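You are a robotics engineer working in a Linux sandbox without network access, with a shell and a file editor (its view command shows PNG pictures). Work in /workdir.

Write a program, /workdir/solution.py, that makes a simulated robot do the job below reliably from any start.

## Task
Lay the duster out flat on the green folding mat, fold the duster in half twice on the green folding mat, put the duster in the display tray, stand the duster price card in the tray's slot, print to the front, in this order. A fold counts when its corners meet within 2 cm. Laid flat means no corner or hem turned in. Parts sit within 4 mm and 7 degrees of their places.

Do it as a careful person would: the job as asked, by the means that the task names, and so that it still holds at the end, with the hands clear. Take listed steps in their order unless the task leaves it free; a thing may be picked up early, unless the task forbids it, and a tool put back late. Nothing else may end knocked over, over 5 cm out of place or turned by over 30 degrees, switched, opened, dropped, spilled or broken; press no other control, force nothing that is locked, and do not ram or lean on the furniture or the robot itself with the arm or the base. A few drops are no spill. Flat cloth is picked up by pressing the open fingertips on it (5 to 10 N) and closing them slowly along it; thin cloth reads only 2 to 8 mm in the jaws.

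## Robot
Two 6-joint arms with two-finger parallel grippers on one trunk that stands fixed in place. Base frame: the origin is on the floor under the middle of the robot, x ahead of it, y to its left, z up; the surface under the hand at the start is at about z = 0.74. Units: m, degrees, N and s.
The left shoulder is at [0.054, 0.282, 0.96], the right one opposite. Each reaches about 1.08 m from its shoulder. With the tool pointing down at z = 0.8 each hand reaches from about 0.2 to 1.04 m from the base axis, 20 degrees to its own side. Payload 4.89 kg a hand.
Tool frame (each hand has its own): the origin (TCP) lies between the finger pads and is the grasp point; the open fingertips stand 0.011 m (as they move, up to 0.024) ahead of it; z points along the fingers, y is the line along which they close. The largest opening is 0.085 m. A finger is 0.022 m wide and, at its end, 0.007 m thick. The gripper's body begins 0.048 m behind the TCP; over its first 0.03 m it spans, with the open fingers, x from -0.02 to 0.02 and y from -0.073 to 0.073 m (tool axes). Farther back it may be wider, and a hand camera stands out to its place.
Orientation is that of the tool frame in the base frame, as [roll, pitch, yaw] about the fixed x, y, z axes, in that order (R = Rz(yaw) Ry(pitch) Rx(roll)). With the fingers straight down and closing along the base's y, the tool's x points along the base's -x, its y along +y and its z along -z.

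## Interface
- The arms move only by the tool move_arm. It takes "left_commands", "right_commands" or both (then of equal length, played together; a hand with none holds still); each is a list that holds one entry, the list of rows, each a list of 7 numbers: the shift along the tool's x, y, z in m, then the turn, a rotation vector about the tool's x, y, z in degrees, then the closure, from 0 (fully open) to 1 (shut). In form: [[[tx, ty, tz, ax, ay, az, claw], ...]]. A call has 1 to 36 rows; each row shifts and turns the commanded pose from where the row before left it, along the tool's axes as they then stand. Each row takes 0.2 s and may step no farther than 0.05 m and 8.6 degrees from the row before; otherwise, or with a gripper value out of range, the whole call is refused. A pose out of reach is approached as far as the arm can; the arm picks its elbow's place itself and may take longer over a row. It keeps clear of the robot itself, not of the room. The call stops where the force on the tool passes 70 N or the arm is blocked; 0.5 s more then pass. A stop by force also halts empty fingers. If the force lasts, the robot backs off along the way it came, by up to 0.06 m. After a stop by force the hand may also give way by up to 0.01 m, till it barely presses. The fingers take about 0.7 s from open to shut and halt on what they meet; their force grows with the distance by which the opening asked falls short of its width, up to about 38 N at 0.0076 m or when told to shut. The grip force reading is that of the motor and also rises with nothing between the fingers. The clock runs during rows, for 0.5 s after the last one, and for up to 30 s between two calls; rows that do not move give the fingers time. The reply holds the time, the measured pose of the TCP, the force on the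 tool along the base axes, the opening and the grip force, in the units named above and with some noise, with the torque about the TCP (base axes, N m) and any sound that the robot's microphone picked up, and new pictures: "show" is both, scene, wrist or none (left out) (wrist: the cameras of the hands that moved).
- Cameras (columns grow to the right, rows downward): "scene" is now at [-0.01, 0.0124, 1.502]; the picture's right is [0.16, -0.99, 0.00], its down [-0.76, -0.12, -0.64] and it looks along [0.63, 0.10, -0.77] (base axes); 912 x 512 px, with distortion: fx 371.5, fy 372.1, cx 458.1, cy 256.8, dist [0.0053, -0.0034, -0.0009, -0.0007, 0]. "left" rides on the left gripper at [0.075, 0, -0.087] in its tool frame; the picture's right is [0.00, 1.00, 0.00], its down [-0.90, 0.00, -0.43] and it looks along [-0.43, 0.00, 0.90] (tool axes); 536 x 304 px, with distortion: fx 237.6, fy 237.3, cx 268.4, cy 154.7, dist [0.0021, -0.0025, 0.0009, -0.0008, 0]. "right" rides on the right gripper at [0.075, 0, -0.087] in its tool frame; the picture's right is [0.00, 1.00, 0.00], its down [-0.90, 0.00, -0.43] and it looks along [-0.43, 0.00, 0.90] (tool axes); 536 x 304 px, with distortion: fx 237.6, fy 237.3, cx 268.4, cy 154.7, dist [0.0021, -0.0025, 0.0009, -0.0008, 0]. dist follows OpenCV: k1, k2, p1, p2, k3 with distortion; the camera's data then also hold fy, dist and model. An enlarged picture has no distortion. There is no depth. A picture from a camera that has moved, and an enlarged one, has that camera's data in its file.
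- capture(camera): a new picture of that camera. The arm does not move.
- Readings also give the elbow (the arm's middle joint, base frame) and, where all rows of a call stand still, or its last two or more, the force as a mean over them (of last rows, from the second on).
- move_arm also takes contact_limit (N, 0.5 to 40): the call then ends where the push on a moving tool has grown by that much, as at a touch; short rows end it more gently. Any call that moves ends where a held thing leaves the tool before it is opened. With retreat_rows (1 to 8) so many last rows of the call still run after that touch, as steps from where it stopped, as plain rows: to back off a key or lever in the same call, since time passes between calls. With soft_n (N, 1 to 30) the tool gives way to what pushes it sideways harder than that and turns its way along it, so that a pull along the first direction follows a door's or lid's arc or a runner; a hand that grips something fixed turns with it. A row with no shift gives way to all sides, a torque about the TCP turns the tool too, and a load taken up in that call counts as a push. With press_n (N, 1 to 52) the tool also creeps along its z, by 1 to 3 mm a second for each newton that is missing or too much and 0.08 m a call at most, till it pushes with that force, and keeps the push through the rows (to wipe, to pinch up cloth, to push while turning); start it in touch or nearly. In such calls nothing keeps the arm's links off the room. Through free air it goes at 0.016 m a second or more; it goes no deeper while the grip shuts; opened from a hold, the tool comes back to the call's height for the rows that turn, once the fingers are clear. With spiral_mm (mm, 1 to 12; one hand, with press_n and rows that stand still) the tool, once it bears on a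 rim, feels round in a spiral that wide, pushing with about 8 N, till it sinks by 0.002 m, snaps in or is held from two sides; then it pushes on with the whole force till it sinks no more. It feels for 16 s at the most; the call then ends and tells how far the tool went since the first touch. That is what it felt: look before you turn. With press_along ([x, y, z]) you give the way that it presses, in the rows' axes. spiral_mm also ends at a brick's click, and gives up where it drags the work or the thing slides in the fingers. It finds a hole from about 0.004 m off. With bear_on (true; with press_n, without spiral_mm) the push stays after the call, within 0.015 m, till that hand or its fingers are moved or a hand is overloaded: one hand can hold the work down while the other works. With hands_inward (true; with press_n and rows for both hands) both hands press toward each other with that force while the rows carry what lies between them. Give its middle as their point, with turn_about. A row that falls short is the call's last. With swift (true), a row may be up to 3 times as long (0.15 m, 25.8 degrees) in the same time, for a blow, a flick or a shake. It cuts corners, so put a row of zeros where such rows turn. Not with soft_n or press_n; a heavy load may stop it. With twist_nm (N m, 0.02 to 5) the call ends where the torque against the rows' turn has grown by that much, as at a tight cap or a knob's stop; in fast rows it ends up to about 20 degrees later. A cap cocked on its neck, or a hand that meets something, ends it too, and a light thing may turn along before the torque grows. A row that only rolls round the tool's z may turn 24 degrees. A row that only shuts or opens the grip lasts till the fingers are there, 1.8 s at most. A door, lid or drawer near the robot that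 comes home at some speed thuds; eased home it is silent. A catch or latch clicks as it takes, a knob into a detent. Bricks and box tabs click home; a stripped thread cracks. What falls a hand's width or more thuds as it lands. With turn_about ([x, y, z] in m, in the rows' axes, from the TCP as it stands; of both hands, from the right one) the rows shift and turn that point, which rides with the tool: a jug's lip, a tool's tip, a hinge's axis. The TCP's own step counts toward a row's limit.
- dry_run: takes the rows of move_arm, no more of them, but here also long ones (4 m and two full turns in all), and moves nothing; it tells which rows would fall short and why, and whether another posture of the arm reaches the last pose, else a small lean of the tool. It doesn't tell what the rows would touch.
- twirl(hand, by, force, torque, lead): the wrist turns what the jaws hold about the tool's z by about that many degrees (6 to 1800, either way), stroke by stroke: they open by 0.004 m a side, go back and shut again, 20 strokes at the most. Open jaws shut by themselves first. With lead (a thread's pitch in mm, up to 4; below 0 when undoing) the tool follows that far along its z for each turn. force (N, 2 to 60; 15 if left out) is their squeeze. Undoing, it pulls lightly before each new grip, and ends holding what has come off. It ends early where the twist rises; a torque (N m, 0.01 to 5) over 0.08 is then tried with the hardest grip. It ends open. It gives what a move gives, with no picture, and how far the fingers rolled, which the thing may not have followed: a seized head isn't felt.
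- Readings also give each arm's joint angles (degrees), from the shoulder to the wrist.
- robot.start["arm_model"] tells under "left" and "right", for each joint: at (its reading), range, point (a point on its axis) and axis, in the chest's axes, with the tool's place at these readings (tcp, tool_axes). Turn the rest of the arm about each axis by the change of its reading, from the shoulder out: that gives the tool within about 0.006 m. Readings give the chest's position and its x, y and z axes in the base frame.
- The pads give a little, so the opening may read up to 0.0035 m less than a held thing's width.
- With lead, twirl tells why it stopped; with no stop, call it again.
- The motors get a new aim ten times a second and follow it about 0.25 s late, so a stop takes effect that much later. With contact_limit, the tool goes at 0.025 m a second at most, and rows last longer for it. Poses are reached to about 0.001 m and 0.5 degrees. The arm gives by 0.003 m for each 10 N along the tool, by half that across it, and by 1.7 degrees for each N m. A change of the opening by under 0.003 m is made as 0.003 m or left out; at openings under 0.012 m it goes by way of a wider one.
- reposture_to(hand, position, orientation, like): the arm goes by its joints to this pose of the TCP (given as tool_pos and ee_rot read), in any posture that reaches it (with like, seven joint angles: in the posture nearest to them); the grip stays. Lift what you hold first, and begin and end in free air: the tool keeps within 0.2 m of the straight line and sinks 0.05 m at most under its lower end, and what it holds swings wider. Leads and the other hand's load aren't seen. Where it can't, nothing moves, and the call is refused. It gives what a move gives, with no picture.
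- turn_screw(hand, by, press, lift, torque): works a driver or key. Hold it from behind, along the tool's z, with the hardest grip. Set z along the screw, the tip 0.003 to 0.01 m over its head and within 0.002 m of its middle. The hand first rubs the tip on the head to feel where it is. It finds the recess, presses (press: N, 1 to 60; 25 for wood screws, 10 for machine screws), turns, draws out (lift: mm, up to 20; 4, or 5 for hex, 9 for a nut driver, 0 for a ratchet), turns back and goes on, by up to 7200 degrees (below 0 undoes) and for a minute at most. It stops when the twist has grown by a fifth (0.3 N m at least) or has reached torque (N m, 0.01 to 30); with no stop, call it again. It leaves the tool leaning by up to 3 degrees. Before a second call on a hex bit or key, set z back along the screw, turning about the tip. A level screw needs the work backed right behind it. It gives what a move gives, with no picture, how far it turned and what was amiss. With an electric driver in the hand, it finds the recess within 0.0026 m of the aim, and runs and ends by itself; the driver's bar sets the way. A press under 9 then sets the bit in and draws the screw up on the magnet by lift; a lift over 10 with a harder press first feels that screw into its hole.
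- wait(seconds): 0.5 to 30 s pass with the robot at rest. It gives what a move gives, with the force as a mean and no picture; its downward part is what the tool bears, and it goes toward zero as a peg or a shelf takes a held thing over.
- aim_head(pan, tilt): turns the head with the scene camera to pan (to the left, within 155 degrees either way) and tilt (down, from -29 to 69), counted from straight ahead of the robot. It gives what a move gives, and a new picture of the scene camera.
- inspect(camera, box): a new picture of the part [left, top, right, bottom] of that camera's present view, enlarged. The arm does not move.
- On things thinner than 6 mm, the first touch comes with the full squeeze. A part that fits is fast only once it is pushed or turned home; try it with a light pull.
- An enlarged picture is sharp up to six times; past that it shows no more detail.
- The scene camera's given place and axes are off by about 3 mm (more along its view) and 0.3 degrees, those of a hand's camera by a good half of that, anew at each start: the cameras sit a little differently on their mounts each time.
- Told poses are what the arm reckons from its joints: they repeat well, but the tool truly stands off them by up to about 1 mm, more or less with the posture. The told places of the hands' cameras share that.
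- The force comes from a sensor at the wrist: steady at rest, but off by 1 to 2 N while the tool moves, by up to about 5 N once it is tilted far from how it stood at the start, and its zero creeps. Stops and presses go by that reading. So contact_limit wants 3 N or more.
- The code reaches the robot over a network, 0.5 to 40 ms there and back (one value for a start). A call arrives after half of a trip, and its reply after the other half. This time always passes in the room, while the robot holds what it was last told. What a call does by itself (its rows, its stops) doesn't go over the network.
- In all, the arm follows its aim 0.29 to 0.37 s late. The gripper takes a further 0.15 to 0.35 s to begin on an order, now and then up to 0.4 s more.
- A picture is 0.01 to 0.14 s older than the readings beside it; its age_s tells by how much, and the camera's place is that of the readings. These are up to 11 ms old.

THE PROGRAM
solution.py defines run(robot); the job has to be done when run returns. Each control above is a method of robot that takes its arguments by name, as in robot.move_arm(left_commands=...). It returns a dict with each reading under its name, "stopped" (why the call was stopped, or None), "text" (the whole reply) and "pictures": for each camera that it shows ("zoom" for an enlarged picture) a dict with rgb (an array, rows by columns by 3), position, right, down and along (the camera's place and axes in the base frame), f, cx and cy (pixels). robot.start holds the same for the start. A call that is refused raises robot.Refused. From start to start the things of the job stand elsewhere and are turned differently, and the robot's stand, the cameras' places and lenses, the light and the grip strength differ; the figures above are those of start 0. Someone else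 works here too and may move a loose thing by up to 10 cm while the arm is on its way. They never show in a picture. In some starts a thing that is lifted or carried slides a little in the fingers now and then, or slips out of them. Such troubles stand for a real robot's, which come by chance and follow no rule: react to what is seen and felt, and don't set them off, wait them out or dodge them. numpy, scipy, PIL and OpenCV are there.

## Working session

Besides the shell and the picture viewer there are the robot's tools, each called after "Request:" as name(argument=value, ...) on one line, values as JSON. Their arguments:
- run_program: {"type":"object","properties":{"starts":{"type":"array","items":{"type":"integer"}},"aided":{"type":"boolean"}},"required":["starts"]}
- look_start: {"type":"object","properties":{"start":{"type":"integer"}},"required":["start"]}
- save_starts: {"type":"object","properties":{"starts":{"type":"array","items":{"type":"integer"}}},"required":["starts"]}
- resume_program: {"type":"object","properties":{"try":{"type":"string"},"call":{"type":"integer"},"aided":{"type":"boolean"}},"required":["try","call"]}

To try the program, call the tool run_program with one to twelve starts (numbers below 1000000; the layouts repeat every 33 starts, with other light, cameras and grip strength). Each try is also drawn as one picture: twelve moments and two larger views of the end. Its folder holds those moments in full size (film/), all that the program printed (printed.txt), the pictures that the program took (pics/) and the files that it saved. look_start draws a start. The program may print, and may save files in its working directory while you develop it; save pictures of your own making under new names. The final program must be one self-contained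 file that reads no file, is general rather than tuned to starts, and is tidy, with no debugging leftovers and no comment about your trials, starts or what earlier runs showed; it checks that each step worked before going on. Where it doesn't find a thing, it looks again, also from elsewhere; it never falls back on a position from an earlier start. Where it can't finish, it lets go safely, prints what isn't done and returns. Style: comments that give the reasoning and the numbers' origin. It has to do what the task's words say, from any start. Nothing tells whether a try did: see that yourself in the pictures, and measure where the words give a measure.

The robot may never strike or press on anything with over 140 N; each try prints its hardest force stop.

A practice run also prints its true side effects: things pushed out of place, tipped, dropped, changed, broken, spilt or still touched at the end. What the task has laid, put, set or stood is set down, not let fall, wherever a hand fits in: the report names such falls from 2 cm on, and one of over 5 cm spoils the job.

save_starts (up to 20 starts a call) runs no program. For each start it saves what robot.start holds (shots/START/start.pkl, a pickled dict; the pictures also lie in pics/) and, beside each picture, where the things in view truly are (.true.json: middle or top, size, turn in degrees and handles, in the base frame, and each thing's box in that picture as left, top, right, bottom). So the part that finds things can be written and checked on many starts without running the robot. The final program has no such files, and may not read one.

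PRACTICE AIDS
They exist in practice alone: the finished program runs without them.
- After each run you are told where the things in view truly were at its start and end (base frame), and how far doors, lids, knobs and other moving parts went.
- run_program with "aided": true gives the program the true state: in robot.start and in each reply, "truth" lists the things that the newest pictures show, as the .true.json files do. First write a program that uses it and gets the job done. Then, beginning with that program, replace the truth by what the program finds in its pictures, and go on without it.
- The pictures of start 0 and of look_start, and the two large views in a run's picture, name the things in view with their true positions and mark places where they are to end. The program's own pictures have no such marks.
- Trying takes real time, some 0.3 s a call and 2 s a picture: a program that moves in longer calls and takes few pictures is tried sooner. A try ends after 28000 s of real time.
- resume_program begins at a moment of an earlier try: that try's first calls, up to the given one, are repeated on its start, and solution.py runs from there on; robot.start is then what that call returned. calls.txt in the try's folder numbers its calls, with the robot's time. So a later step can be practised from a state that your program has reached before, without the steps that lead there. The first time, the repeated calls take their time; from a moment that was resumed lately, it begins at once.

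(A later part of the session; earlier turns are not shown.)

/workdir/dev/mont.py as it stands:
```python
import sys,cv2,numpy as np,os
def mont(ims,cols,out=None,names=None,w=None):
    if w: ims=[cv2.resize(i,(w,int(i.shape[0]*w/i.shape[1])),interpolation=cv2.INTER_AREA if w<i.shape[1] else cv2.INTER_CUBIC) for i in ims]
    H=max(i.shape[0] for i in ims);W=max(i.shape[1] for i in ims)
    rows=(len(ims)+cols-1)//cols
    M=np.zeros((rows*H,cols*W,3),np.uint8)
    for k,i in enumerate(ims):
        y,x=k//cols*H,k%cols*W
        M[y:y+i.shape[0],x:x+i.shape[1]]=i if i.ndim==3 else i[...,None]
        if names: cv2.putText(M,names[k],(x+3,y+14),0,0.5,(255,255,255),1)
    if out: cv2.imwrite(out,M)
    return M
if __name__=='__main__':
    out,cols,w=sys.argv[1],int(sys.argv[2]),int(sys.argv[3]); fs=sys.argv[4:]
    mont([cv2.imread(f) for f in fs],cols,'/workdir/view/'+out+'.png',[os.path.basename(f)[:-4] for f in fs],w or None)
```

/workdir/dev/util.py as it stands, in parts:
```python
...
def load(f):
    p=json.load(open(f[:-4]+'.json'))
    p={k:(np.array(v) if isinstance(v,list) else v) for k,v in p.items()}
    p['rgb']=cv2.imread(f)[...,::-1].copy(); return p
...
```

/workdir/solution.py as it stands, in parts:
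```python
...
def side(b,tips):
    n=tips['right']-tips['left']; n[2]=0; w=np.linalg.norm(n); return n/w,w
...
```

View /workdir/view/a.png

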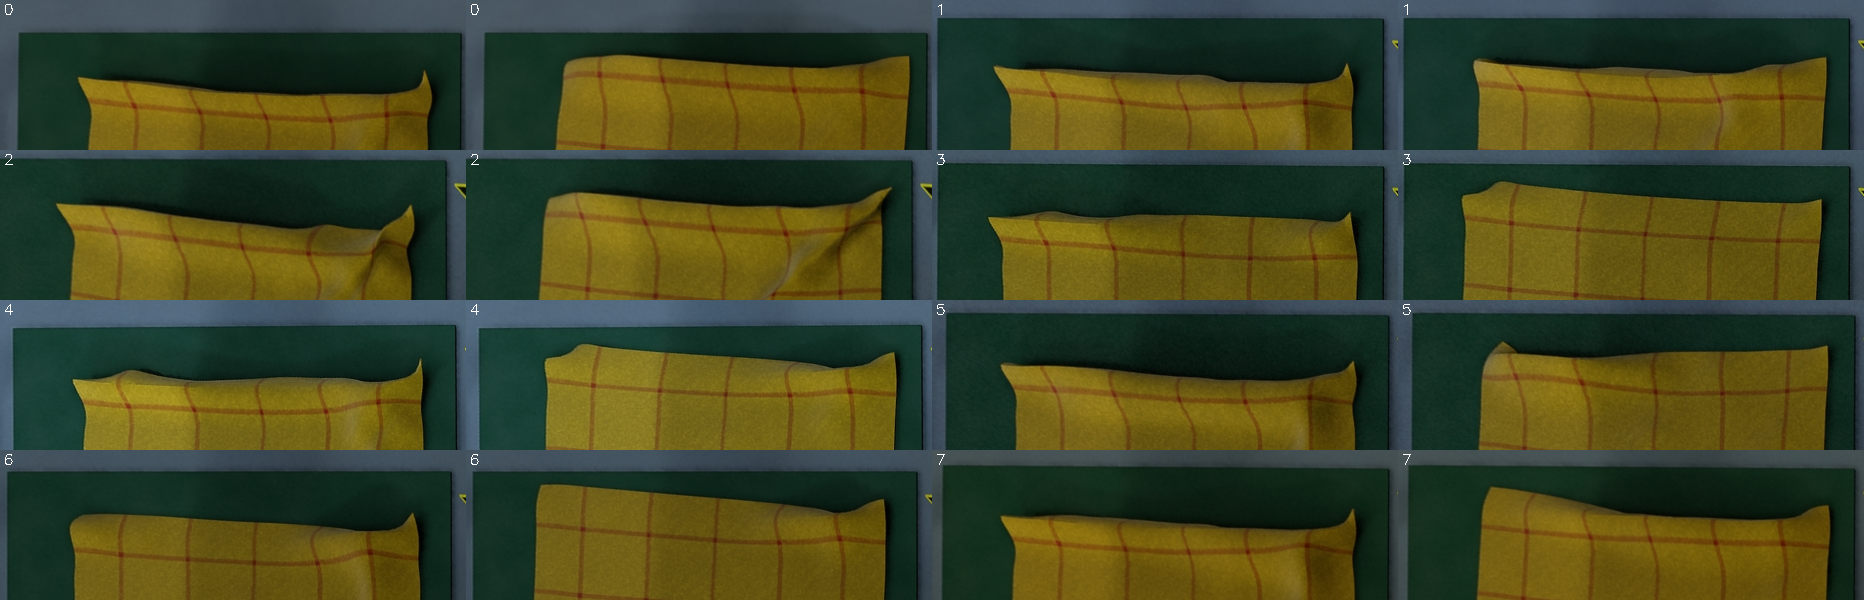

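```bash
cd /workdir && cat > dev/m1.py <<'EOF'
import re
from collections import namedtuple

import cv2
import numpy as np
from scipy import ndimage, optimize
from scipy.spatial.transform import Rotation

HANDS = ('left', 'right')
SIDE = {'left': -1, 'right': 1}
UP = np.array([0., 0., 1.])
JAW = 0.085


def unit(v):
    return np.asarray(v, float) / max(np.linalg.norm(v), 1e-9)


def level(v):
    return np.array([v[0], v[1], 0.])


def toward(degrees):
    return np.array([np.cos(np.radians(degrees)), np.sin(np.radians(degrees)), 0.])


def bearing(v):
    return float(np.degrees(np.arctan2(v[1], v[0])))


def wrap(degrees):
    return (degrees + 180) % 360 - 180


# A place of a hand: the TCP, the bearing that its camera looks along (the fingers close across it),
# and the lean, a level vector in degrees that points the way the fingertips lean.
Pose = namedtuple('Pose', 'at heading lean', defaults=(np.zeros(3),))


def axes(pose):
    swing = Rotation.from_rotvec(np.radians(np.cross(pose.lean, UP)))
    return (swing * Rotation.from_euler('z', pose.heading, degrees=True)).as_matrix() @ np.diag([-1., 1., -1.])


def tip_length(opening):
    """How far the fingertips stand ahead of the TCP: they swing forward as they close."""
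    return float(np.interp(opening, [0, 0.03, 0.04, 0.06, JAW], [0.024, 0.0235, 0.0225, 0.019, 0.011]))


def on_tips(point, heading, lean=np.zeros(3), opening=0.):
    """The pose that has the middle of the fingertips over point and their lowest edge at its height."""
    tool = axes(Pose(point, heading, lean))
    edge = 0.011 * abs(tool[2, 0]) + (0.007 + opening / 2) * abs(tool[2, 1])
    return Pose(point - tip_length(opening) * tool[:, 2] + edge * UP, heading, lean)


class Arms:
    def __init__(self, robot):
        self.robot = robot
        self.now = robot.start
        self.closure = {h: float(np.clip(1 - self.width(h) / JAW, 0, 1)) if self.width(h) > 0.012 else 1. for h in HANDS}
        self.base = {'left': np.array([0.06, 0.42, 0.96]), 'right': np.array([0.06, -0.42, 0.96])}

    def at(self, hand):
        return np.array(self.now[hand + '_tool_pos'], float)

    def width(self, hand):
        return self.now[hand + '_grip_width']

    def force(self, hand):
        return np.array(self.now[hand + '_contact_force'], float)

    def holds(self, hand):
        return self.width(hand) > 0.0009

    def tool(self, hand):
        return Rotation.from_euler('xyz', self.now[hand + '_ee_rot'], degrees=True).as_matrix()

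    def tips(self, hand):
        return self.at(hand) + tip_length(self.width(hand)) * self.tool(hand)[:, 2]

    def pose(self, hand):
        tool = self.tool(hand)
        lean = unit(level(tool[:, 2])) * np.degrees(np.arccos(np.clip(-tool[2, 2], -1, 1)))
        upright = Rotation.from_rotvec(np.radians(np.cross(lean, UP))).inv().apply(tool[:, 0])
        return Pose(self.at(hand), bearing(-upright), lean)

    def plane(self, hand, point):
        """Bearing of the plane that the arm's long links swing in; the wrist is 0.134 m to its inner side."""
        d = level(point - self.base[hand])
        return bearing(d) - SIDE[hand] * np.degrees(np.arcsin(0.134 / max(np.linalg.norm(d), 0.2)))

    def stretch(self, hand, pose):
        """Distance from shoulder to wrist; the two long links span 0.817 m at the most."""
        along = axes(pose)[:, 2]
        wrist = pose.at - 0.242 * along
        normal = toward(self.plane(hand, wrist) + 90)
        d = wrist - self.base[hand] + 0.1 * unit(np.cross(normal, along))
        return float(np.linalg.norm(d - (d @ normal) * normal))

    def twist(self, hand, pose):
        """About the reading of the last joint, which stops at 175 degrees either way."""
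        return wrap(pose.heading - self.plane(hand, pose.at - 0.242 * axes(pose)[:, 2]))

    def reach(self, hand, point, heading, lean=np.zeros(3), opening=0., square=False, most=42):
        out = unit(level(point - self.base[hand]))
        if square:
            out = toward(heading) * np.sign(out @ toward(heading))
        for extra in np.arange(0, 70, 1.5):
            pose = on_tips(point, heading, lean + extra * out, opening)
            if np.linalg.norm(pose.lean) > most:
                break
            if self.stretch(hand, pose) < 0.797:
                return pose
        return None

    def rows(self, ways, step, count):
        now = {h: self.pose(h) for h in ways}
        rows, ends = {h: [] for h in ways}, []
        for leg in zip(*ways.values()):
            goal = dict(zip(ways, leg))
            turn = {h: wrap(goal[h].heading - now[h].heading) for h in ways}
            for h in ways:
                turn[h] += 360 * round((self.twist(h, goal[h]) - self.twist(h, now[h]) - turn[h]) / 360)
            n = max([count] + [int(np.ceil(max(np.linalg.norm(goal[h].at - now[h].at) / step,
                                               np.hypot(turn[h], np.linalg.norm(goal[h].lean - now[h].lean)) / 8)))
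                               for h in ways])
            for h in ways:
                a, b = now[h], goal[h]
                track = [axes(Pose(None, a.heading + turn[h] * k / n, a.lean + (b.lean - a.lean) * k / n))
                         for k in range(n + 1)]
                rows[h] += [[*(p.T @ (b.at - a.at) / n), *Rotation.from_matrix(p.T @ q).as_rotvec(degrees=True)]
                            for p, q in zip(track, track[1:])]
            now = goal
            ends.append(len(rows[h]))
        return rows, ends

    def send(self, rows, **options):
        commands = {h + '_commands': [[[float(x) for x in row] for row in rows[h]]] for h in rows}
        self.now = self.robot.move_arm(**commands, **options)
        for h in rows:
            self.closure[h] = rows[h][-1][6]
        return self.now['stopped']

    def move(self, ways, step=0.04, opening=None, count=1, rest=0, carrying=False, **options):
        for _ in range(4):
            rows, ends = self.rows(ways, step, count)
            for h in ways:
                closure = self.closure[h] if opening is None else 1 - opening / JAW
                rows[h] = [row + [closure] for row in rows[h] + [[0.] * 6] * rest]
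            for first in range(0, ends[-1] + rest, 36):
                stopped = self.send({h: rows[h][first:first + 36] for h in ways}, **options)
                if stopped:
                    break
            if not stopped or carrying or 'left the tool' not in stopped:
                break
            done = first + int(re.search(r'row (\d+)', stopped).group(1))
            ways = {h: [p for p, end in zip(ways[h], ends) if end >= min(done, ends[-1])] for h in ways}
        miss = max(np.linalg.norm(self.at(h) - ways[h][-1].at) for h in ways)
        if stopped or miss > 0.008: print('MOVE', (stopped or '')[:80], round(miss, 3))
        return not stopped and miss < 0.012

    def grip(self, hands, openings, **options):
        rows = {h: [[0.0004 * (-1) ** k, 0, 0, 0, 0, 0, 1 - o / JAW] for k, o in enumerate(openings)] for h in hands}
        return self.send(rows, **options)

    def raised(self, hand, by):
        pose = self.pose(hand)
        return pose._replace(at=pose.at + by * UP)

    def pull(self):
        line = unit(self.at('right') - self.at('left'))
        return float((self.force('left') - self.force('right')) @ line / 2)
EOF
cat > dev/d1.py <<'EOF'
import builtins,time
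np.set_printoptions(precision=3,suppress=True,linewidth=200)
def print(*a):
    with open('log.txt','a') as f: builtins.print(*a,file=f)
KEY=[0.6879,0.6194,0.5483,0.5367,0.615,0.6611,0.6908,0.507,0.503,0.5389,0.5223,0.6351]
def variant(robot): return int(np.argmin(abs(np.array(KEY)-robot.start['left_tool_pos'][0])))
def truth(rep):
    t=rep['truth']
    if isinstance(t,dict): t=t['things']
    return {x['name']:x for x in t}
def pix(pic,P):
    d=np.array(P,float)-pic['position']; z=d@pic['along']
    return np.stack([pic['cx']+pic['f']*(d@pic['right'])/z,pic['cy']+pic.get('fy',pic['f'])*(d@pic['down'])/z],-1)
class Stop(Exception): pass
class Dev(Arms):
    def __init__(s,robot):
        Arms.__init__(s,robot); s.scene=robot.start['pictures']['scene']; s.T=truth(robot.start)
        m=s.T['green folding mat']; s.o=np.array(m['top']); s.eu=toward(m['yaw']); s.ev=toward(m['yaw']+90); s.M=np.array([s.eu,s.ev,UP]).T
    def W(s,u,v,z=0.): return s.o+s.M@np.array([u,v,z])
    def U(s,p): return (np.array(p)-s.o)@s.M
    def F(s,p,z=0.): return np.array([p[0],p[1],s.o[2]+z])
    def snap(s,tag='',p=None,size=0.66):
        p=s.o if p is None else np.array(p)
        u,v=pix(s.scene,p); a=s.scene['f']*size/2/((p-s.scene['position'])@s.scene['along'])
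        z=s.robot.inspect(camera='scene',box=[int(u-a),int(v-a*0.56),int(u+a),int(v+a*0.56)])
        d=truth(z)['duster']; s.d=d; s.oc=np.array(d['own_corners']); o=s.U(s.oc)
        print(tag,'open',d['lies_open'],'top',round(d['top_z']-0.742,3),*(o*1000).round().astype(int),(np.linalg.norm(o-np.roll(o,1,0),axis=1)*1000).round().astype(int))
    def park(s): s.move({'left':[Pose(np.array([0.55,0.5,1.0]),s.pose('left').heading*0)],'right':[Pose(np.array([0.5,-0.35,1.0]),0)]},step=0.048)
    def head(s,h,p,a): return a if abs(s.twist(h,Pose(p,a)))<130 else wrap(a+180)
    def take(s,P,heads,op=0.065,F=5,tilt=0,inward=None):
        todo=list(P); P=dict(P); out={}
        for k in range(3):
            for h in todo:
                out[h]=s.reach(h,s.F(P[h],0.002),s.head(h,P[h],heads[h]),toward(heads[h])*tilt,op,square=True)
                if out[h] is None: raise Stop('reach')
            up=lambda h,z:out[h]._replace(at=out[h].at+z*UP)
            s.move({h:[up(h,0.08 if k==0 else 0.03),up(h,0.025),up(h,0.008),up(h,0)] for h in todo},opening=op)
            st=s.grip(todo,[op]*4+list(np.linspace(op,0,9)[1:])+[0]*4,press_n=F)
            for j in range(2):
                if st or max(s.width(h) for h in todo)>0.007: st=s.grip(todo,[0]*6,press_n=F)
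            s.move({h:[s.raised(h,0.02)] for h in todo})
            print('take',k,[s.width(h) for h in HANDS])
            todo=[h for h in todo if not s.holds(h)]
            if not todo: return {h:out[h].heading for h in P}
            op=max(op,0.075)
            for h in todo: P[h]=P[h]+toward(heads[h])*0.003
        raise Stop('grip')
    def carry(s,pts,heads,leans=None,step=0.035,**kw):
        ways={h:[s.reach(h,q[h],heads[h],leans[h] if leans else np.zeros(3)) for q in pts] for h in HANDS}
        if any(p is None for w in ways.values() for p in w): raise Stop('carry reach')
        s.move(ways,step=step,carrying=True,**kw)
        if not all(s.holds(h) for h in HANDS): raise Stop('slip')
    def tauten(s,T,most):
        for i in range(14):
            f=s.pull(); d=s.tips('right')-s.tips('left'); L=np.linalg.norm(d)
            if f>T-0.4 or L>most: break
            e=0.007 if f<0.7 else 0.003
            s.move({h:[s.pose(h)._replace(at=s.at(h)+SIDE[h]*unit(d)*e/2)] for h in HANDS},rest=2,carrying=True)
        print(' taut',i,round(L,3),round(f,1))
        return L
    def wipe(s,P,Q,heads,F=4):
        a={};b={}
        for h in P:
            hd=s.head(h,P[h],heads[h]); far=max(P[h],Q[h],key=lambda p:np.linalg.norm(level(p-s.base[h])))
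            r=s.reach(h,s.F(far),hd)
            if r is None: raise Stop('wipe reach')
            a[h]=on_tips(s.F(P[h],0.003),hd,r.lean); b[h]=on_tips(s.F(Q[h],0.003),hd,r.lean)
        s.move({h:[a[h]._replace(at=a[h].at+z*UP) for z in(0.06,0.02,0.006,0)] for h in P},opening=0)
        n=int(max(np.linalg.norm(level(Q[h]-P[h])) for h in P)/0.005)+1
        rows={}
        for h in P:
            d=s.tool(h).T@(b[h].at-a[h].at)
            rows[h]=[[*(d*0.005),0,0,0,1]]*5+[[*(d/n),0,0,0,1]]*n+[[*(d*0.005),0,0,0,1]]*2
        s.send(rows,press_n=F)
        s.move({h:[s.raised(h,0.07)] for h in P})
    def pair(s,c,w,n=None):
        n=s.eu if n is None else n
        return {h:c+SIDE[h]*n*w/2 for h in HANDS}
    def lay(s,d=0.016,T=3,du=0.025,vend=0.135,roll=0,relax=0,drop=0.0):
        oc=np.array(s.T['duster']['own_corners']); yaw=bearing(s.eu)
        heads={'left':5+yaw,'right':192+yaw}
        got=s.take({h:oc[i]+d*toward(heads[h]) for h,i in(('left',3),('right',2))},heads)
        end={h:bearing(-s.ev-SIDE[h]*s.eu)+got[h]-heads[h] for h in HANDS}
        at=lambda v,z,w:s.pair(s.W(du,v,z),w)
        s.carry([{h:s.tips(h)+0.08*UP for h in HANDS}],got)
        s.carry([at(-0.05,0.36,0.25),at(-0.28,0.36,0.265)],end,step=0.04)
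        w=s.tauten(T,0.32)
        s.carry([at(-0.28,0.06,w),at(-0.15,0.03,w)],end,step=0.04)
        s.carry([at(vend-0.03,0.025+drop,w),at(vend,0.002+drop,w-relax)],end,{h:s.ev*roll for h in HANDS},step=0.03)
        s.grip(HANDS,[0.05]*3)
        s.move({h:[s.raised(h,0.08)] for h in HANDS})
    def fold(s,O,w,heads,leans,v0,free,T=2,xd=0.24,hd=0.15,inset=0.016,top=0.006):
        at=lambda v,z:s.pair(O+v*s.ev+z*UP,w)
        c=(s.tips('left')+s.tips('right'))/2; e=np.cross(UP,unit(level(s.tips('right')-s.tips('left'))))
        now={h:s.pose(h) for h in HANDS}
        s.carry([{h:s.F(s.tips(h)+e*x,z) for h in HANDS} for x,z in((0.04,0.12),(0.08,0.25),(0.07,0.345))],{h:now[h].heading for h in HANDS},{h:now[h].lean for h in HANDS})
        s.carry([at(v0,0.345)],heads,leans)
        w=s.tauten(T,w+0.04)
        s.carry([at(v0,0.10),at(v0+0.12,0.08),at(xd-0.06,0.11),at(xd,hd)] if v0<-0.08 else [at(v0,0.31),at(0.02,0.285),at(0.09,0.245),at(0.17,0.19),at(xd,hd)],heads,leans,step=0.03)
        s.snap('hang'); dst=free(w)
        Q={h:s.F(dst[h])+(s.ev-SIDE[h]*s.eu)*inset/2**.5 for h in HANDS}
        pt=lambda x,z:{h:Q[h]+s.ev*x+z*UP for h in HANDS}
        s.carry([pt(0.14,0.125),pt(0.045,0.04)],heads,leans,step=0.025,show='wrist')
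        s.carry([pt(0.012,top+0.008),pt(0,top)],heads,leans,step=0.015)
        s.grip(HANDS,[0.04]*2); s.move({h:[s.raised(h,0.1)] for h in HANDS})
EOF
cat > dev/e11.py <<'EOF'
def go(s,k):
    eu,ev=s.eu,s.ev
    lay=[dict(),dict(roll=30),dict(relax=0.015),dict(drop=0.035),dict(T=1.5,roll=30,drop=0.02),dict(d=0.02,roll=30)][k%6]; back=[0.045,0.065][k//6]
    print(k,lay,back)
    s.lay(**lay); s.snap('laid')
    inw={h:bearing(ev-SIDE[h]*eu) for h in HANDS}
    oc=s.oc; P={h:oc[i]+(ev*0.03-SIDE[h]*eu*0.02) for h,i in(('left',0),('right',1))}
    s.wipe(P,{h:P[h]-ev*back+SIDE[h]*eu*0.004 for h in HANDS},inw); s.park(); s.snap('back')
    oc=s.oc; P={h:oc[i]-(ev+SIDE[h]*eu)*0.009 for h,i in(('left',3),('right',2))}
    s.wipe(P,{h:P[h]+ev*(back-0.02)+SIDE[h]*eu*0.008 for h in HANDS},{h:bearing(-ev-SIDE[h]*eu) for h in HANDS}); s.park(); s.snap('ears')
    oc=s.oc; n=unit(level(oc[1]-oc[0])); e=np.cross(UP,n); hd={h:bearing(e-SIDE[h]*n) for h in HANDS}
    s.take({h:oc[i]+toward(hd[h])*0.02 for h,i in(('left',0),('right',1))},hd)
    s.fold(s.W(0.025,-0.15),0.27,inw,None,-0.03,lambda w:{'left':s.oc[3],'right':s.oc[2]},xd=0.23)
    s.park(); s.snap('fold1'); oc=s.oc
    cs=np.array(s.d['corners']); U=s.U(cs); fr=cs[np.argmax(U[:,0]+U[:,1])]; fl=cs[np.argmax(-U[:,0]+U[:,1])]
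    if k%3<2:
        oo=(oc[1]+oc[2])/2; n=unit(level(fr-oo)); e=np.cross(UP,n); hd={h:bearing(e-SIDE[h]*n) for h in HANDS}
        s.take({'left':oo+toward(hd['left'])*0.022,'right':fr+toward(hd['right'])*0.02},hd,tilt=10)
        def free(w):
            oo=(s.oc[0]+s.oc[3])/2; return {'left':oo,'right':oo+eu*(w+0.025)}
        s.fold(s.W(0.11,-0.15),0.115,inw,{h:toward(inw[h])*10 for h in HANDS},[-0.13,-0.03][k%3],free,T=1.5,inset=0.018,top=0.012,xd=0.23)
    else:
        a=(oc[0]+oc[1]+oc[2]+oc[3])/4; f=(fr+fl)/2; n=unit(level(f-a)); e=np.cross(UP,n)
        hd={h:bearing(-SIDE[h]*n) for h in HANDS}
        got=s.take({'left':a+n*0.01,'right':f-n*0.012},hd,op=[0.06,0.08][k//6],F=6,tilt=8)
        le={h:-SIDE[h]*ev*8 for h in HANDS}; vm=s.U((a+f)/2)[1]; w=np.linalg.norm(f-a)-0.022
        at=lambda u,z:s.pair(s.W(u,vm,z),w,ev)
        s.carry([at(0.03,0.18),at(-0.02,0.18)],got,le); w=s.tauten(1.5,0.16); s.snap('hang')
        s.carry([at(-0.02,0.15),at(0.04,0.11),at(0.13,0.05),at(0.18,0.004)],got,le,step=0.02)
        s.grip(HANDS,[0.04]*2); s.move({h:[s.raised(h,0.1)] for h in HANDS})
    s.park(); s.snap('fold2'); oc=s.oc
    print('spread',np.max(np.linalg.norm(oc[:,None]-oc,axis=2)).round(3))
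def run(robot):
    s=Dev(robot); t=time.time()
    try: go(s,variant(robot))
    except Stop as e: print('STOPPED',e)
    print('t',s.now['t'],'real',round(time.time()-t))
EOF
cat dev/m1.py dev/d1.py dev/e11.py > solution.py; python3 - <<'EOF'
import pickle,numpy as np
exec(open('/workdir/dev/m1.py').read())
class R: start=pickle.load(open('/workdir/shots/0/start.pkl','rb'))
a=Arms(R())
for h in HANDS: print(a.pose(h),a.twist(h,a.pose(h)),a.stretch(h,a.pose(h)))
p=a.reach('left',np.array([0.99,0.21,0.742]),30); print(p,axes(p)[:,2],a.stretch('left',p))
r,e=a.rows({'left':[p]},0.04,1); P,T=a.at('left'),a.tool('left')
for x in r['left']: P=P+T@x[:3]; T=T@Rotation.from_rotvec(x[3:6],degrees=True).as_matrix()
print(P,T[:,2],e)
EOF
```

```text
Pose(at=array([0.4939, 0.2661, 1.0807]), heading=-7.010586062984768e-15, lean=array([-1.00000000e-01, -7.00446639e-15,  0.00000000e+00])) 2.6051218635003863 0.4978644801145653
Pose(at=array([ 0.552 , -0.098 ,  1.0603]), heading=7.016709298534876e-15, lean=array([-0.,  0.,  0.])) -20.03073615064821 0.5834852574219735
Pose(at=array([0.98513267, 0.21109908, 0.76814309]), heading=30, lean=array([11.70529202, -2.64313046,  0.        ])) [ 0.20280559 -0.04579481 -0.9781476 ] 0.7905688730307459
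[0.98513267 0.21109908 0.76814309] [ 0.20280559 -0.04579481 -0.9781476 ] [15]
```

Request:
run_program(starts=[33,66,99,132,165,198,231,264,297,330,363,396], aided=true)

```text
start 33: the program ran to its end; ended at 33 s after 6 calls; force stops 0; side effects: du duster is still touched; picture: runs/016_start33/film.png
truly, at the start (base frame, m): duster middle [0.859, 0.192, 0.759], its own corners [[0.842, 0.275, 0.743], [0.771, 0.186, 0.743], [0.803, 0.039, 0.743], [0.993, 0.248, 0.743]], 41% lying open; green folding mat top [0.776, 0.206, 0.742], turned -135.0 degrees; tray top [0.497, 0.005, 0.744], turned -135.0 degrees; duster price card middle [0.64, -0.088, 0.782], turned -139.0 degrees; card stand middle [0.641, -0.089, 0.752], turned -139.0 degrees; travel bottle middle [0.893, 0.493, 0.793], turned -163.0 degrees; display tray middle [0.502, 0.001, 0.765], turned -135.0 degrees; price ticket middle [0.981, 0.447, 0.808], turned -135.0 degrees; travel bottle middle [0.936, 0.556, 0.793], turned -150.0 degrees
truly, at the end (base frame, m): duster middle [0.651, 0.53, 0.914], its own corners [[0.719, 0.454, 0.836], [0.585, 0.605, 0.721], [0.784, 0.546, 0.879], [0.668, 0.487, 1.098]], 28% lying open; green folding mat top [0.776, 0.206, 0.742], turned -135.0 degrees; tray top [0.497, 0.005, 0.744], turned -135.0 degrees; duster price card middle [0.64, -0.088, 0.782], turned -139.0 degrees; travel bottle middle [0.893, 0.493, 0.793], turned -163.0 degrees; travel bottle middle [0.936, 0.556, 0.793], turned -150.0 degrees; price ticket middle [0.981, 0.447, 0.808], turned -135.0 degrees

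start 66: the program ran to its end; ended at 31 s after 8 calls; force stops 0; side effects: du duster is still touched; picture: runs/016_start66/film.png
truly, at the start (base frame, m): duster middle [0.859, 0.192, 0.759], its own corners [[0.842, 0.275, 0.743], [0.771, 0.186, 0.743], [0.803, 0.039, 0.743], [0.993, 0.248, 0.743]], 41% lying open; green folding mat top [0.776, 0.206, 0.742], turned -135.0 degrees; tray top [0.497, 0.005, 0.744], turned -135.0 degrees; duster price card middle [0.64, -0.088, 0.782], turned -139.0 degrees; card stand middle [0.641, -0.089, 0.752], turned -139.0 degrees; display tray middle [0.502, 0.001, 0.765], turned -135.0 degrees; travel bottle middle [0.893, 0.493, 0.793], turned -163.0 degrees; price ticket middle [0.981, 0.447, 0.808], turned -135.0 degrees
truly, at the end (base frame, m): duster middle [0.636, 0.462, 0.614], its own corners [[0.715, 0.474, 0.528], [0.536, 0.466, 0.431], [0.632, 0.506, 0.546], [0.69, 0.481, 0.799]], 19% lying open; green folding mat top [0.776, 0.206, 0.742], turned -135.0 degrees; tray top [0.497, 0.005, 0.744], turned -135.0 degrees; duster price card middle [0.64, -0.088, 0.782], turned -139.0 degrees; travel bottle middle [0.893, 0.493, 0.793], turned -163.0 degrees; travel bottle middle [0.936, 0.556, 0.793], turned -150.0 degrees; display tray middle [0.502, 0.001, 0.765], turned -135.0 degrees; price ticket middle [0.981, 0.447, 0.808], turned -135.0 degrees; travel bottle middle [0.999, 0.599, 0.793], turned -95.0 degrees; price ticket middle [1.042, 0.508, 0.808], turned -135.0 degrees; card stand middle [0.641, -0.089, 0.752], turned -139.0 degrees; price ticket middle [1.103, 0.569, 0.809], turned -135.0 degrees

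start 99: the program ran to its end; ended at 30 s after 6 calls; force stops 0; side effects: du duster is still touched; picture: runs/016_start99/film.png
truly, at the start (base frame, m): duster middle [0.859, 0.192, 0.759], its own corners [[0.842, 0.275, 0.743], [0.771, 0.186, 0.743], [0.803, 0.039, 0.743], [0.993, 0.248, 0.743]], 41% lying open; green folding mat top [0.776, 0.206, 0.742], turned -135.0 degrees; tray top [0.497, 0.005, 0.744], turned -135.0 degrees; duster price card middle [0.64, -0.088, 0.782], turned -139.0 degrees; card stand middle [0.641, -0.089, 0.752], turned -139.0 degrees; display tray middle [0.502, 0.001, 0.765], turned -135.0 degrees
truly, at the end (base frame, m): duster middle [0.636, 0.486, 0.913], its own corners [[0.68, 0.476, 0.824], [0.55, 0.508, 0.719], [0.716, 0.59, 0.865], [0.686, 0.466, 1.099]], 23% lying open; green folding mat top [0.776, 0.206, 0.742], turned -135.0 degrees; tray top [0.497, 0.005, 0.744], turned -135.0 degrees; duster price card middle [0.64, -0.088, 0.782], turned -139.0 degrees; travel bottle middle [0.893, 0.493, 0.793], turned -163.0 degrees; travel bottle middle [0.936, 0.556, 0.793], turned -150.0 degrees; price ticket middle [0.981, 0.447, 0.808], turned -135.0 degrees

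start 132: the program ran to its end; ended at 28 s after 7 calls; force stops 0; side effects: du duster is still touched; picture: runs/016_start132/film.png
truly, at the start (base frame, m): duster middle [0.859, 0.192, 0.759], its own corners [[0.842, 0.275, 0.743], [0.771, 0.186, 0.743], [0.803, 0.039, 0.743], [0.993, 0.248, 0.743]], 41% lying open; green folding mat top [0.776, 0.206, 0.742], turned -135.0 degrees; tray top [0.497, 0.005, 0.744], turned -135.0 degrees; duster price card middle [0.64, -0.088, 0.782], turned -139.0 degrees; card stand middle [0.641, -0.089, 0.752], turned -139.0 degrees; display tray middle [0.502, 0.001, 0.765], turned -135.0 degrees
truly, at the end (base frame, m): duster middle [0.667, 0.465, 0.909], its own corners [[0.694, 0.418, 0.823], [0.617, 0.521, 0.709], [0.781, 0.437, 0.854], [0.705, 0.445, 1.098]], 23% lying open; green folding mat top [0.776, 0.206, 0.742], turned -135.0 degrees; tray top [0.497, 0.005, 0.744], turned -135.0 degrees; duster price card middle [0.64, -0.088, 0.782], turned -139.0 degrees; travel bottle middle [0.893, 0.493, 0.793], turned -163.0 degrees; price ticket middle [0.981, 0.447, 0.808], turned -135.0 degrees; travel bottle middle [0.936, 0.556, 0.793], turned -150.0 degrees

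start 165: the program ran to its end; ended at 30 s after 6 calls; force stops 0; side effects: du duster is still touched; picture: runs/016_start165/film.png
truly, at the start (base frame, m): duster middle [0.859, 0.192, 0.759], its own corners [[0.842, 0.275, 0.743], [0.771, 0.186, 0.743], [0.803, 0.039, 0.743], [0.993, 0.248, 0.743]], 41% lying open; green folding mat top [0.776, 0.206, 0.742], turned -135.0 degrees; tray top [0.497, 0.005, 0.744], turned -135.0 degrees; duster price card middle [0.64, -0.088, 0.782], turned -139.0 degrees; card stand middle [0.641, -0.089, 0.752], turned -139.0 degrees; display tray middle [0.502, 0.001, 0.765], turned -135.0 degrees; travel bottle middle [0.893, 0.493, 0.793], turned -163.0 degrees; price ticket middle [0.981, 0.447, 0.808], turned -135.0 degrees; travel bottle middle [0.936, 0.556, 0.793], turned -150.0 degrees
truly, at the end (base frame, m): duster middle [0.642, 0.498, 0.913], its own corners [[0.647, 0.44, 0.824], [0.577, 0.577, 0.724], [0.756, 0.504, 0.853], [0.685, 0.468, 1.099]], 26% lying open; green folding mat top [0.776, 0.206, 0.742], turned -135.0 degrees; tray top [0.497, 0.005, 0.744], turned -135.0 degrees; duster price card middle [0.64, -0.088, 0.782], turned -139.0 degrees; travel bottle middle [0.893, 0.493, 0.793], turned -163.0 degrees; travel bottle middle [0.936, 0.556, 0.793], turned -150.0 degrees; price ticket middle [0.981, 0.447, 0.808], turned -135.0 degrees

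start 198: the program ran to its end; ended at 25 s after 5 calls; force stops 0; side effects: du duster is still touched; picture: runs/016_start198/film.png
truly, at the start (base frame, m): duster middle [0.859, 0.192, 0.759], its own corners [[0.842, 0.275, 0.743], [0.771, 0.186, 0.743], [0.803, 0.039, 0.743], [0.993, 0.248, 0.743]], 41% lying open; green folding mat top [0.776, 0.206, 0.742], turned -135.0 degrees; tray top [0.497, 0.005, 0.744], turned -135.0 degrees; duster price card middle [0.64, -0.088, 0.782], turned -139.0 degrees; card stand middle [0.641, -0.089, 0.752], turned -139.0 degrees; display tray middle [0.502, 0.001, 0.765], turned -135.0 degrees; travel bottle middle [0.893, 0.493, 0.793], turned -163.0 degrees; price ticket middle [0.981, 0.447, 0.808], turned -135.0 degrees; travel bottle middle [0.936, 0.556, 0.793], turned -150.0 degrees
truly, at the end (base frame, m): duster middle [0.814, 0.331, 0.902], its own corners [[0.84, 0.293, 0.81], [0.846, 0.378, 0.743], [0.839, 0.414, 0.854], [0.84, 0.297, 1.075]], 18% lying open; green folding mat top [0.776, 0.206, 0.742], turned -135.0 degrees; tray top [0.497, 0.005, 0.744], turned -135.0 degrees; duster price card middle [0.64, -0.088, 0.782], turned -139.0 degrees; price ticket middle [0.981, 0.447, 0.808], turned -135.0 degrees; travel bottle middle [0.893, 0.493, 0.793], turned -163.0 degrees; display tray middle [0.502, 0.001, 0.765], turned -135.0 degrees; card stand middle [0.641, -0.089, 0.752], turned -139.0 degrees; price ticket middle [1.042, 0.508, 0.808], turned -135.0 degrees; travel bottle middle [0.936, 0.556, 0.793], turned -150.0 degrees

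start 231: the program ran to its end; ended at 31 s after 7 calls; force stops 0; side effects: du duster is still touched; picture: runs/016_start231/film.png
truly, at the start (base frame, m): duster middle [0.859, 0.192, 0.759], its own corners [[0.842, 0.275, 0.743], [0.771, 0.186, 0.743], [0.803, 0.039, 0.743], [0.993, 0.248, 0.743]], 41% lying open; green folding mat top [0.776, 0.206, 0.742], turned -135.0 degrees; tray top [0.497, 0.005, 0.744], turned -135.0 degrees; duster price card middle [0.64, -0.088, 0.782], turned -139.0 degrees; travel bottle middle [0.893, 0.493, 0.793], turned -163.0 degrees; card stand middle [0.641, -0.089, 0.752], turned -139.0 degrees; price ticket middle [0.981, 0.447, 0.808], turned -135.0 degrees; travel bottle middle [0.936, 0.556, 0.793], turned -150.0 degrees; display tray middle [0.502, 0.001, 0.765], turned -135.0 degrees; price ticket middle [1.042, 0.508, 0.808], turned -135.0 degrees; travel bottle middle [0.999, 0.599, 0.793], turned -95.0 degrees
truly, at the end (base frame, m): duster middle [0.672, 0.347, 0.748], its own corners [[0.721, 0.375, 0.748], [0.599, 0.208, 0.75], [0.613, 0.213, 0.747], [0.753, 0.387, 0.773]], 34% lying open; green folding mat top [0.776, 0.206, 0.742], turned -135.0 degrees; tray top [0.497, 0.005, 0.744], turned -135.0 degrees; duster price card middle [0.64, -0.088, 0.782], turned -139.0 degrees; travel bottle middle [0.893, 0.493, 0.793], turned -163.0 degrees; display tray middle [0.502, 0.001, 0.765], turned -135.0 degrees; price ticket middle [0.981, 0.447, 0.808], turned -135.0 degrees; travel bottle middle [0.936, 0.556, 0.793], turned -150.0 degrees; card stand middle [0.641, -0.089, 0.752], turned -139.0 degrees; price ticket middle [1.042, 0.508, 0.808], turned -135.0 degrees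; travel bottle middle [0.999, 0.599, 0.793], turned -95.0 degrees; price ticket middle [1.103, 0.569, 0.809], turned -135.0 degrees

start 264: the program ran to its end; ended at 24 s after 6 calls; force stops 0; side effects: du duster is still touched; picture: runs/016_start264/film.png
truly, at the start (base frame, m): duster middle [0.859, 0.192, 0.759], its own corners [[0.842, 0.275, 0.743], [0.771, 0.186, 0.743], [0.803, 0.039, 0.743], [0.993, 0.248, 0.743]], 41% lying open; green folding mat top [0.776, 0.206, 0.742], turned -135.0 degrees; tray top [0.497, 0.005, 0.744], turned -135.0 degrees; duster price card middle [0.64, -0.088, 0.782], turned -139.0 degrees; card stand middle [0.641, -0.089, 0.752], turned -139.0 degrees; display tray middle [0.502, 0.001, 0.765], turned -135.0 degrees
truly, at the end (base frame, m): duster middle [0.62, 0.463, 0.914], its own corners [[0.702, 0.498, 0.831], [0.506, 0.407, 0.736], [0.702, 0.505, 0.847], [0.668, 0.486, 1.098]], 25% lying open; green folding mat top [0.776, 0.206, 0.742], turned -135.0 degrees; tray top [0.497, 0.005, 0.744], turned -135.0 degrees; duster price card middle [0.64, -0.088, 0.782], turned -139.0 degrees; travel bottle middle [0.893, 0.493, 0.793], turned -163.0 degrees; travel bottle middle [0.936, 0.556, 0.793], turned -150.0 degrees; price ticket middle [0.981, 0.447, 0.808], turned -135.0 degrees

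start 297: the program ran to its end; ended at 31 s after 6 calls; force stops 0; side effects: du duster is still touched; picture: runs/016_start297/film.png
truly, at the start (base frame, m): duster middle [0.859, 0.192, 0.759], its own corners [[0.842, 0.275, 0.743], [0.771, 0.186, 0.743], [0.803, 0.039, 0.743], [0.993, 0.248, 0.743]], 41% lying open; green folding mat top [0.776, 0.206, 0.742], turned -135.0 degrees; tray top [0.497, 0.005, 0.744], turned -135.0 degrees; duster price card middle [0.64, -0.088, 0.782], turned -139.0 degrees; card stand middle [0.641, -0.089, 0.752], turned -139.0 degrees; display tray middle [0.502, 0.001, 0.765], turned -135.0 degrees
truly, at the end (base frame, m): duster middle [0.675, 0.548, 0.92], its own corners [[0.692, 0.483, 0.828], [0.703, 0.655, 0.744], [0.765, 0.527, 0.864], [0.669, 0.487, 1.098]], 22% lying open; green folding mat top [0.776, 0.206, 0.742], turned -135.0 degrees; tray top [0.497, 0.005, 0.744], turned -135.0 degrees; duster price card middle [0.64, -0.088, 0.782], turned -139.0 degrees; travel bottle middle [0.893, 0.493, 0.793], turned -163.0 degrees; travel bottle middle [0.936, 0.556, 0.793], turned -150.0 degrees

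start 330: the program ran to its end; ended at 28 s after 6 calls; force stops 0; side effects: du duster is still touched; picture: runs/016_start330/film.png
truly, at the start (base frame, m): duster middle [0.859, 0.192, 0.759], its own corners [[0.842, 0.275, 0.743], [0.771, 0.186, 0.743], [0.803, 0.039, 0.743], [0.993, 0.248, 0.743]], 41% lying open; green folding mat top [0.776, 0.206, 0.742], turned -135.0 degrees; tray top [0.497, 0.005, 0.744], turned -135.0 degrees; duster price card middle [0.64, -0.088, 0.782], turned -139.0 degrees; card stand middle [0.641, -0.089, 0.752], turned -139.0 degrees; display tray middle [0.502, 0.001, 0.765], turned -135.0 degrees
truly, at the end (base frame, m): duster middle [0.631, 0.51, 0.91], its own corners [[0.674, 0.439, 0.824], [0.546, 0.577, 0.723], [0.747, 0.524, 0.853], [0.674, 0.481, 1.095]], 29% lying open; green folding mat top [0.776, 0.206, 0.742], turned -135.0 degrees; tray top [0.497, 0.005, 0.744], turned -135.0 degrees; duster price card middle [0.64, -0.088, 0.782], turned -139.0 degrees; travel bottle middle [0.893, 0.493, 0.793], turned -163.0 degrees; travel bottle middle [0.936, 0.556, 0.793], turned -150.0 degrees; price ticket middle [0.981, 0.447, 0.808], turned -135.0 degrees

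start 363: the program ran to its end; ended at 37 s after 8 calls; force stops 0; side effects: du duster is still touched; picture: runs/016_start363/film.png
truly, at the start (base frame, m): duster middle [0.859, 0.192, 0.759], its own corners [[0.842, 0.275, 0.743], [0.771, 0.186, 0.743], [0.803, 0.039, 0.743], [0.993, 0.248, 0.743]], 41% lying open; green folding mat top [0.776, 0.206, 0.742], turned -135.0 degrees; tray top [0.497, 0.005, 0.744], turned -135.0 degrees; duster price card middle [0.64, -0.088, 0.782], turned -139.0 degrees; card stand middle [0.641, -0.089, 0.752], turned -139.0 degrees; display tray middle [0.502, 0.001, 0.765], turned -135.0 degrees
truly, at the end (base frame, m): duster middle [0.753, 0.348, 0.905], its own corners [[0.816, 0.336, 0.823], [0.761, 0.384, 0.743], [0.824, 0.346, 0.838], [0.791, 0.342, 1.096]], 18% lying open; green folding mat top [0.776, 0.206, 0.742], turned -135.0 degrees; tray top [0.497, 0.005, 0.744], turned -135.0 degrees; duster price card middle [0.64, -0.088, 0.782], turned -139.0 degrees; travel bottle middle [0.893, 0.493, 0.793], turned -163.0 degrees; price ticket middle [0.981, 0.447, 0.808], turned -135.0 degrees; display tray middle [0.502, 0.001, 0.765], turned -135.0 degrees; travel bottle middle [0.936, 0.556, 0.793], turned -150.0 degrees; price ticket middle [1.042, 0.508, 0.808], turned -135.0 degrees

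start 396: the program ran to its end; ended at 25 s after 7 calls; force stops 0; side effects: du duster is still touched; picture: runs/016_start396/film.png
truly, at the start (base frame, m): duster middle [0.859, 0.192, 0.759], its own corners [[0.842, 0.275, 0.743], [0.771, 0.186, 0.743], [0.803, 0.039, 0.743], [0.993, 0.248, 0.743]], 41% lying open; green folding mat top [0.776, 0.206, 0.742], turned -135.0 degrees; tray top [0.497, 0.005, 0.744], turned -135.0 degrees; duster price card middle [0.64, -0.088, 0.782], turned -139.0 degrees; card stand middle [0.641, -0.089, 0.752], turned -139.0 degrees; display tray middle [0.502, 0.001, 0.765], turned -135.0 degrees; travel bottle middle [0.893, 0.493, 0.793], turned -163.0 degrees; price ticket middle [0.981, 0.447, 0.808], turned -135.0 degrees; travel bottle middle [0.936, 0.556, 0.793], turned -150.0 degrees
truly, at the end (base frame, m): duster middle [0.675, 0.385, 0.785], its own corners [[0.677, 0.356, 0.743], [0.648, 0.245, 0.746], [0.631, 0.361, 0.752], [0.708, 0.431, 0.88]], 21% lying open; green folding mat top [0.776, 0.206, 0.742], turned -135.0 degrees; tray top [0.497, 0.005, 0.744], turned -135.0 degrees; duster price card middle [0.64, -0.088, 0.782], turned -139.0 degrees; travel bottle middle [0.893, 0.493, 0.793], turned -163.0 degrees; travel bottle middle [0.936, 0.556, 0.793], turned -150.0 degrees; display tray middle [0.502, 0.001, 0.765], turned -135.0 degrees; price ticket middle [0.981, 0.447, 0.808], turned -135.0 degrees; price ticket middle [1.042, 0.508, 0.808], turned -135.0 degrees; card stand middle [0.641, -0.089, 0.752], turned -139.0 degrees; price ticket middle [1.103, 0.569, 0.809], turned -135.0 degrees
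```

```bash
cd /workdir; for d in 33 66 99 198 231 363; do cat runs/016_start$d/log.txt; done; ls runs/016_start33/film; python3 dev/mont.py a 3 640 runs/016_start33/film/0[3-9]*.png
```

```text
0 {} 0.045
take 0 [0.0024, 0.0024]
MOVE stopped in row 9 (right hand): the held thing left the tool; the commanded pose  0.012
STOPPED slip
t 33.4 real 121
1 {'roll': 30} 0.045
take 0 [0.0024, 0.0024]
MOVE  0.013
 taut 0 0.246 51.2
MOVE stopped in row 9 (right hand): the held thing left the tool; the commanded pose  0.124
STOPPED slip
t 31.4 real 120
2 {'relax': 0.015} 0.045
take 0 [0.0023, 0.0023]
MOVE stopped in row 9 (right hand): the held thing left the tool; the commanded pose  0.03
STOPPED slip
t 30.0 real 117
5 {'d': 0.02, 'roll': 30} 0.045
take 0 [0.0024, 0.0028]
MOVE stopped in row 36 (right hand): the held thing left the tool; the commanded pose 0.247
STOPPED slip
t 25.5 real 100
6 {} 0.065
take 0 [0.0025, 0.0025]
MOVE  0.232
 taut 0 0.228 36.1
MOVE stopped in row 14 (right hand): the held thing left the tool; the commanded pose 0.021
STOPPED slip
t 31.1 real 116
10 {'T': 1.5, 'roll': 30, 'drop': 0.02} 0.065
take 0 [0.0025, 0.0025]
MOVE stopped in row 5 (right hand): the held thing left the tool; the commanded pose  0.191
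STOPPED slip
t 36.6 real 137
00_0s.png
01_0s.png
02_20s.png
03_20s.png
04_20s.png
05_20s.png
06_31s.png
07_31s.png
08_31s.png
09_31s.png
10_33s.png
11_33s.png
```

View /workdir/view/a.png

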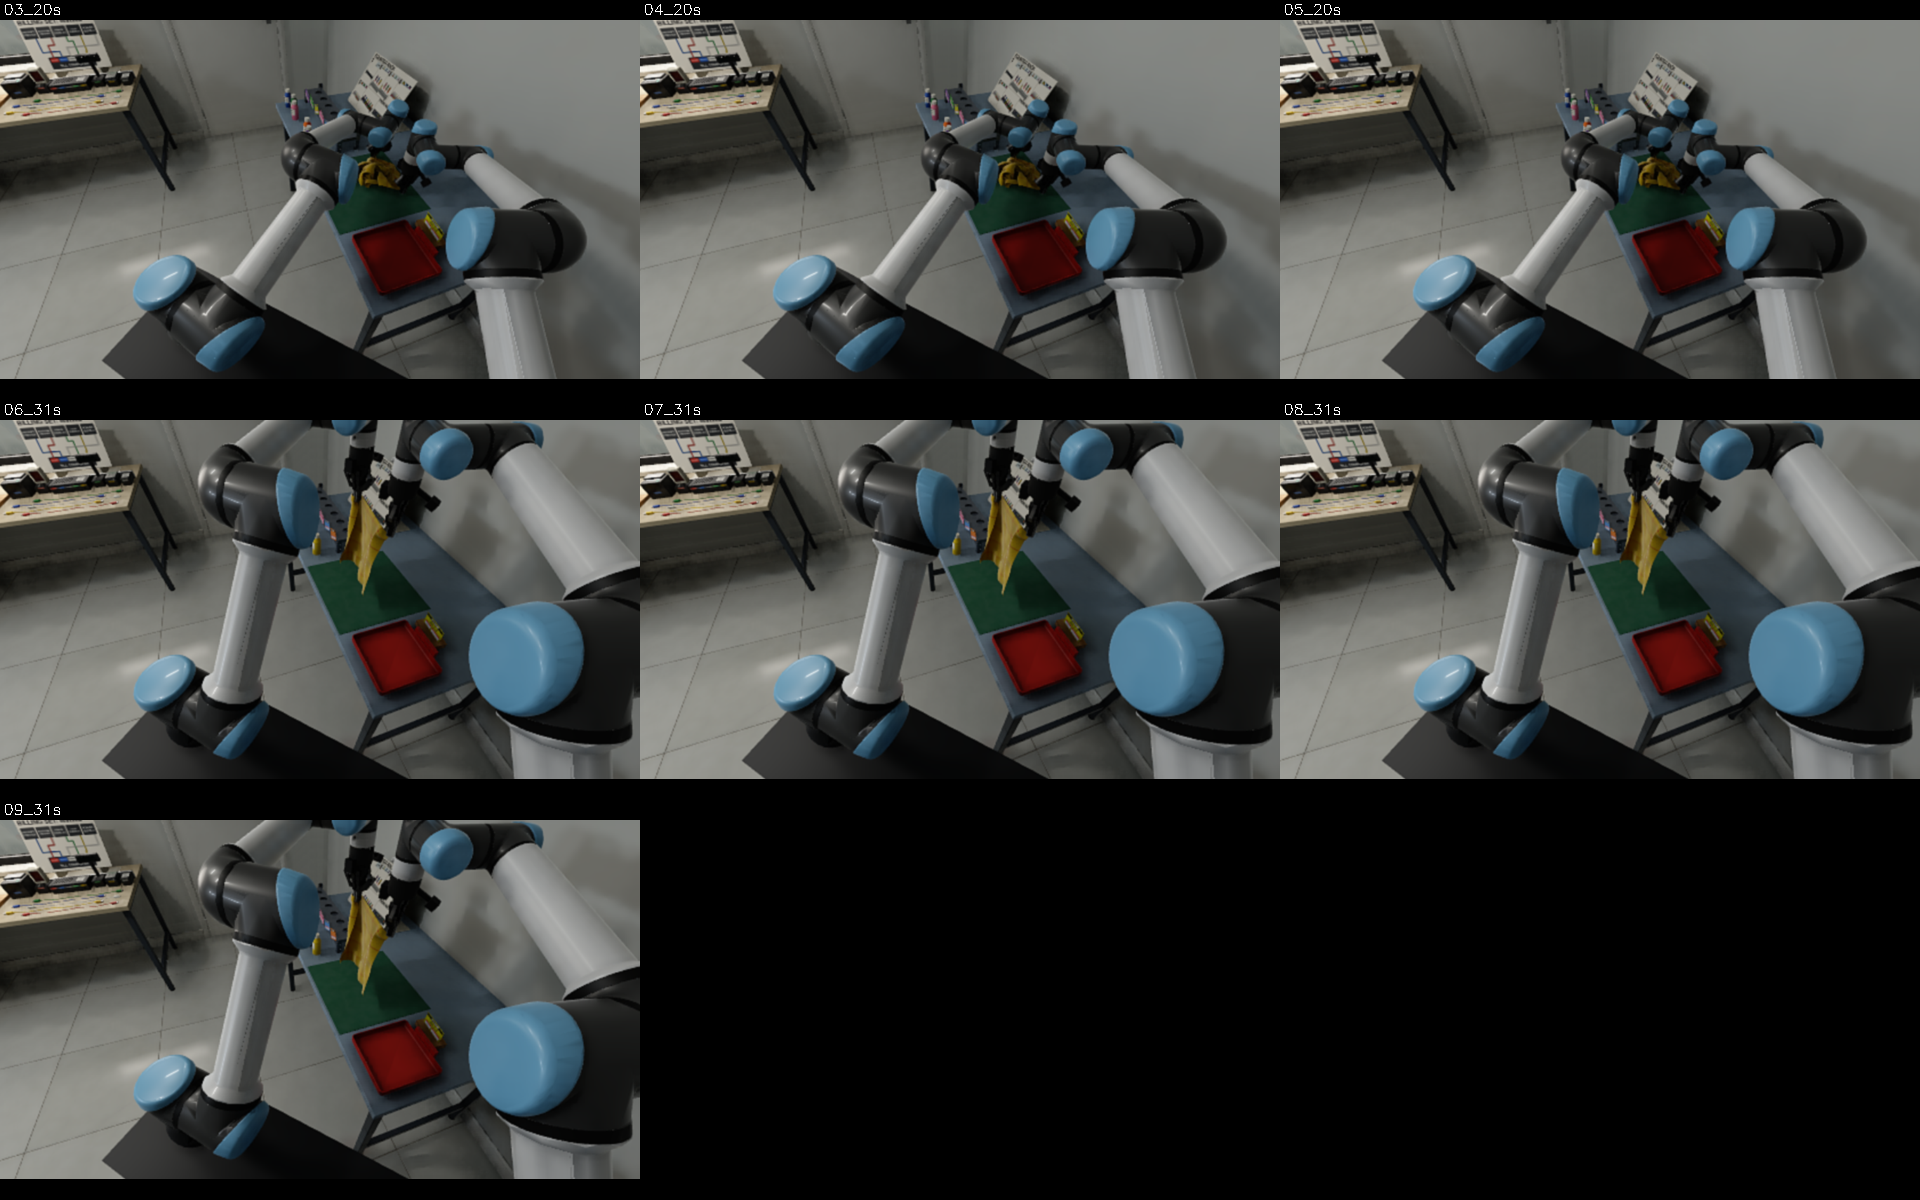

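```bash
cd /workdir && python3 - <<'EOF'
s=open('dev/d1.py').read()
s=s.replace("""    def head(s,h,p,a): return a if abs(s.twist(h,Pose(p,a)))<130 else wrap(a+180)""","""    def head(s,h,p,a,end=None):
        t=s.twist(h,Pose(p,a)); t2=t if end is None else t+wrap(s.twist(h,Pose(p,end))-t)
        return a if max(abs(t),abs(t2))<135 else wrap(a+180)""")
s=s.replace("tilt=0,inward=None","tilt=0,end=None").replace("s.head(h,P[h],heads[h]),toward","s.head(h,P[h],heads[h],end and end[h]),toward")
s=s.replace("for h,i in(('left',3),('right',2))},heads)\n","for h,i in(('left',3),('right',2))},heads,end={h:bearing(-s.ev-SIDE[h]*s.eu) for h in HANDS})\n")
open('dev/d1.py','w').write(s)
EOF
cat dev/m1.py dev/d1.py dev/e11.py > solution.py
```

```text
(no output)
```

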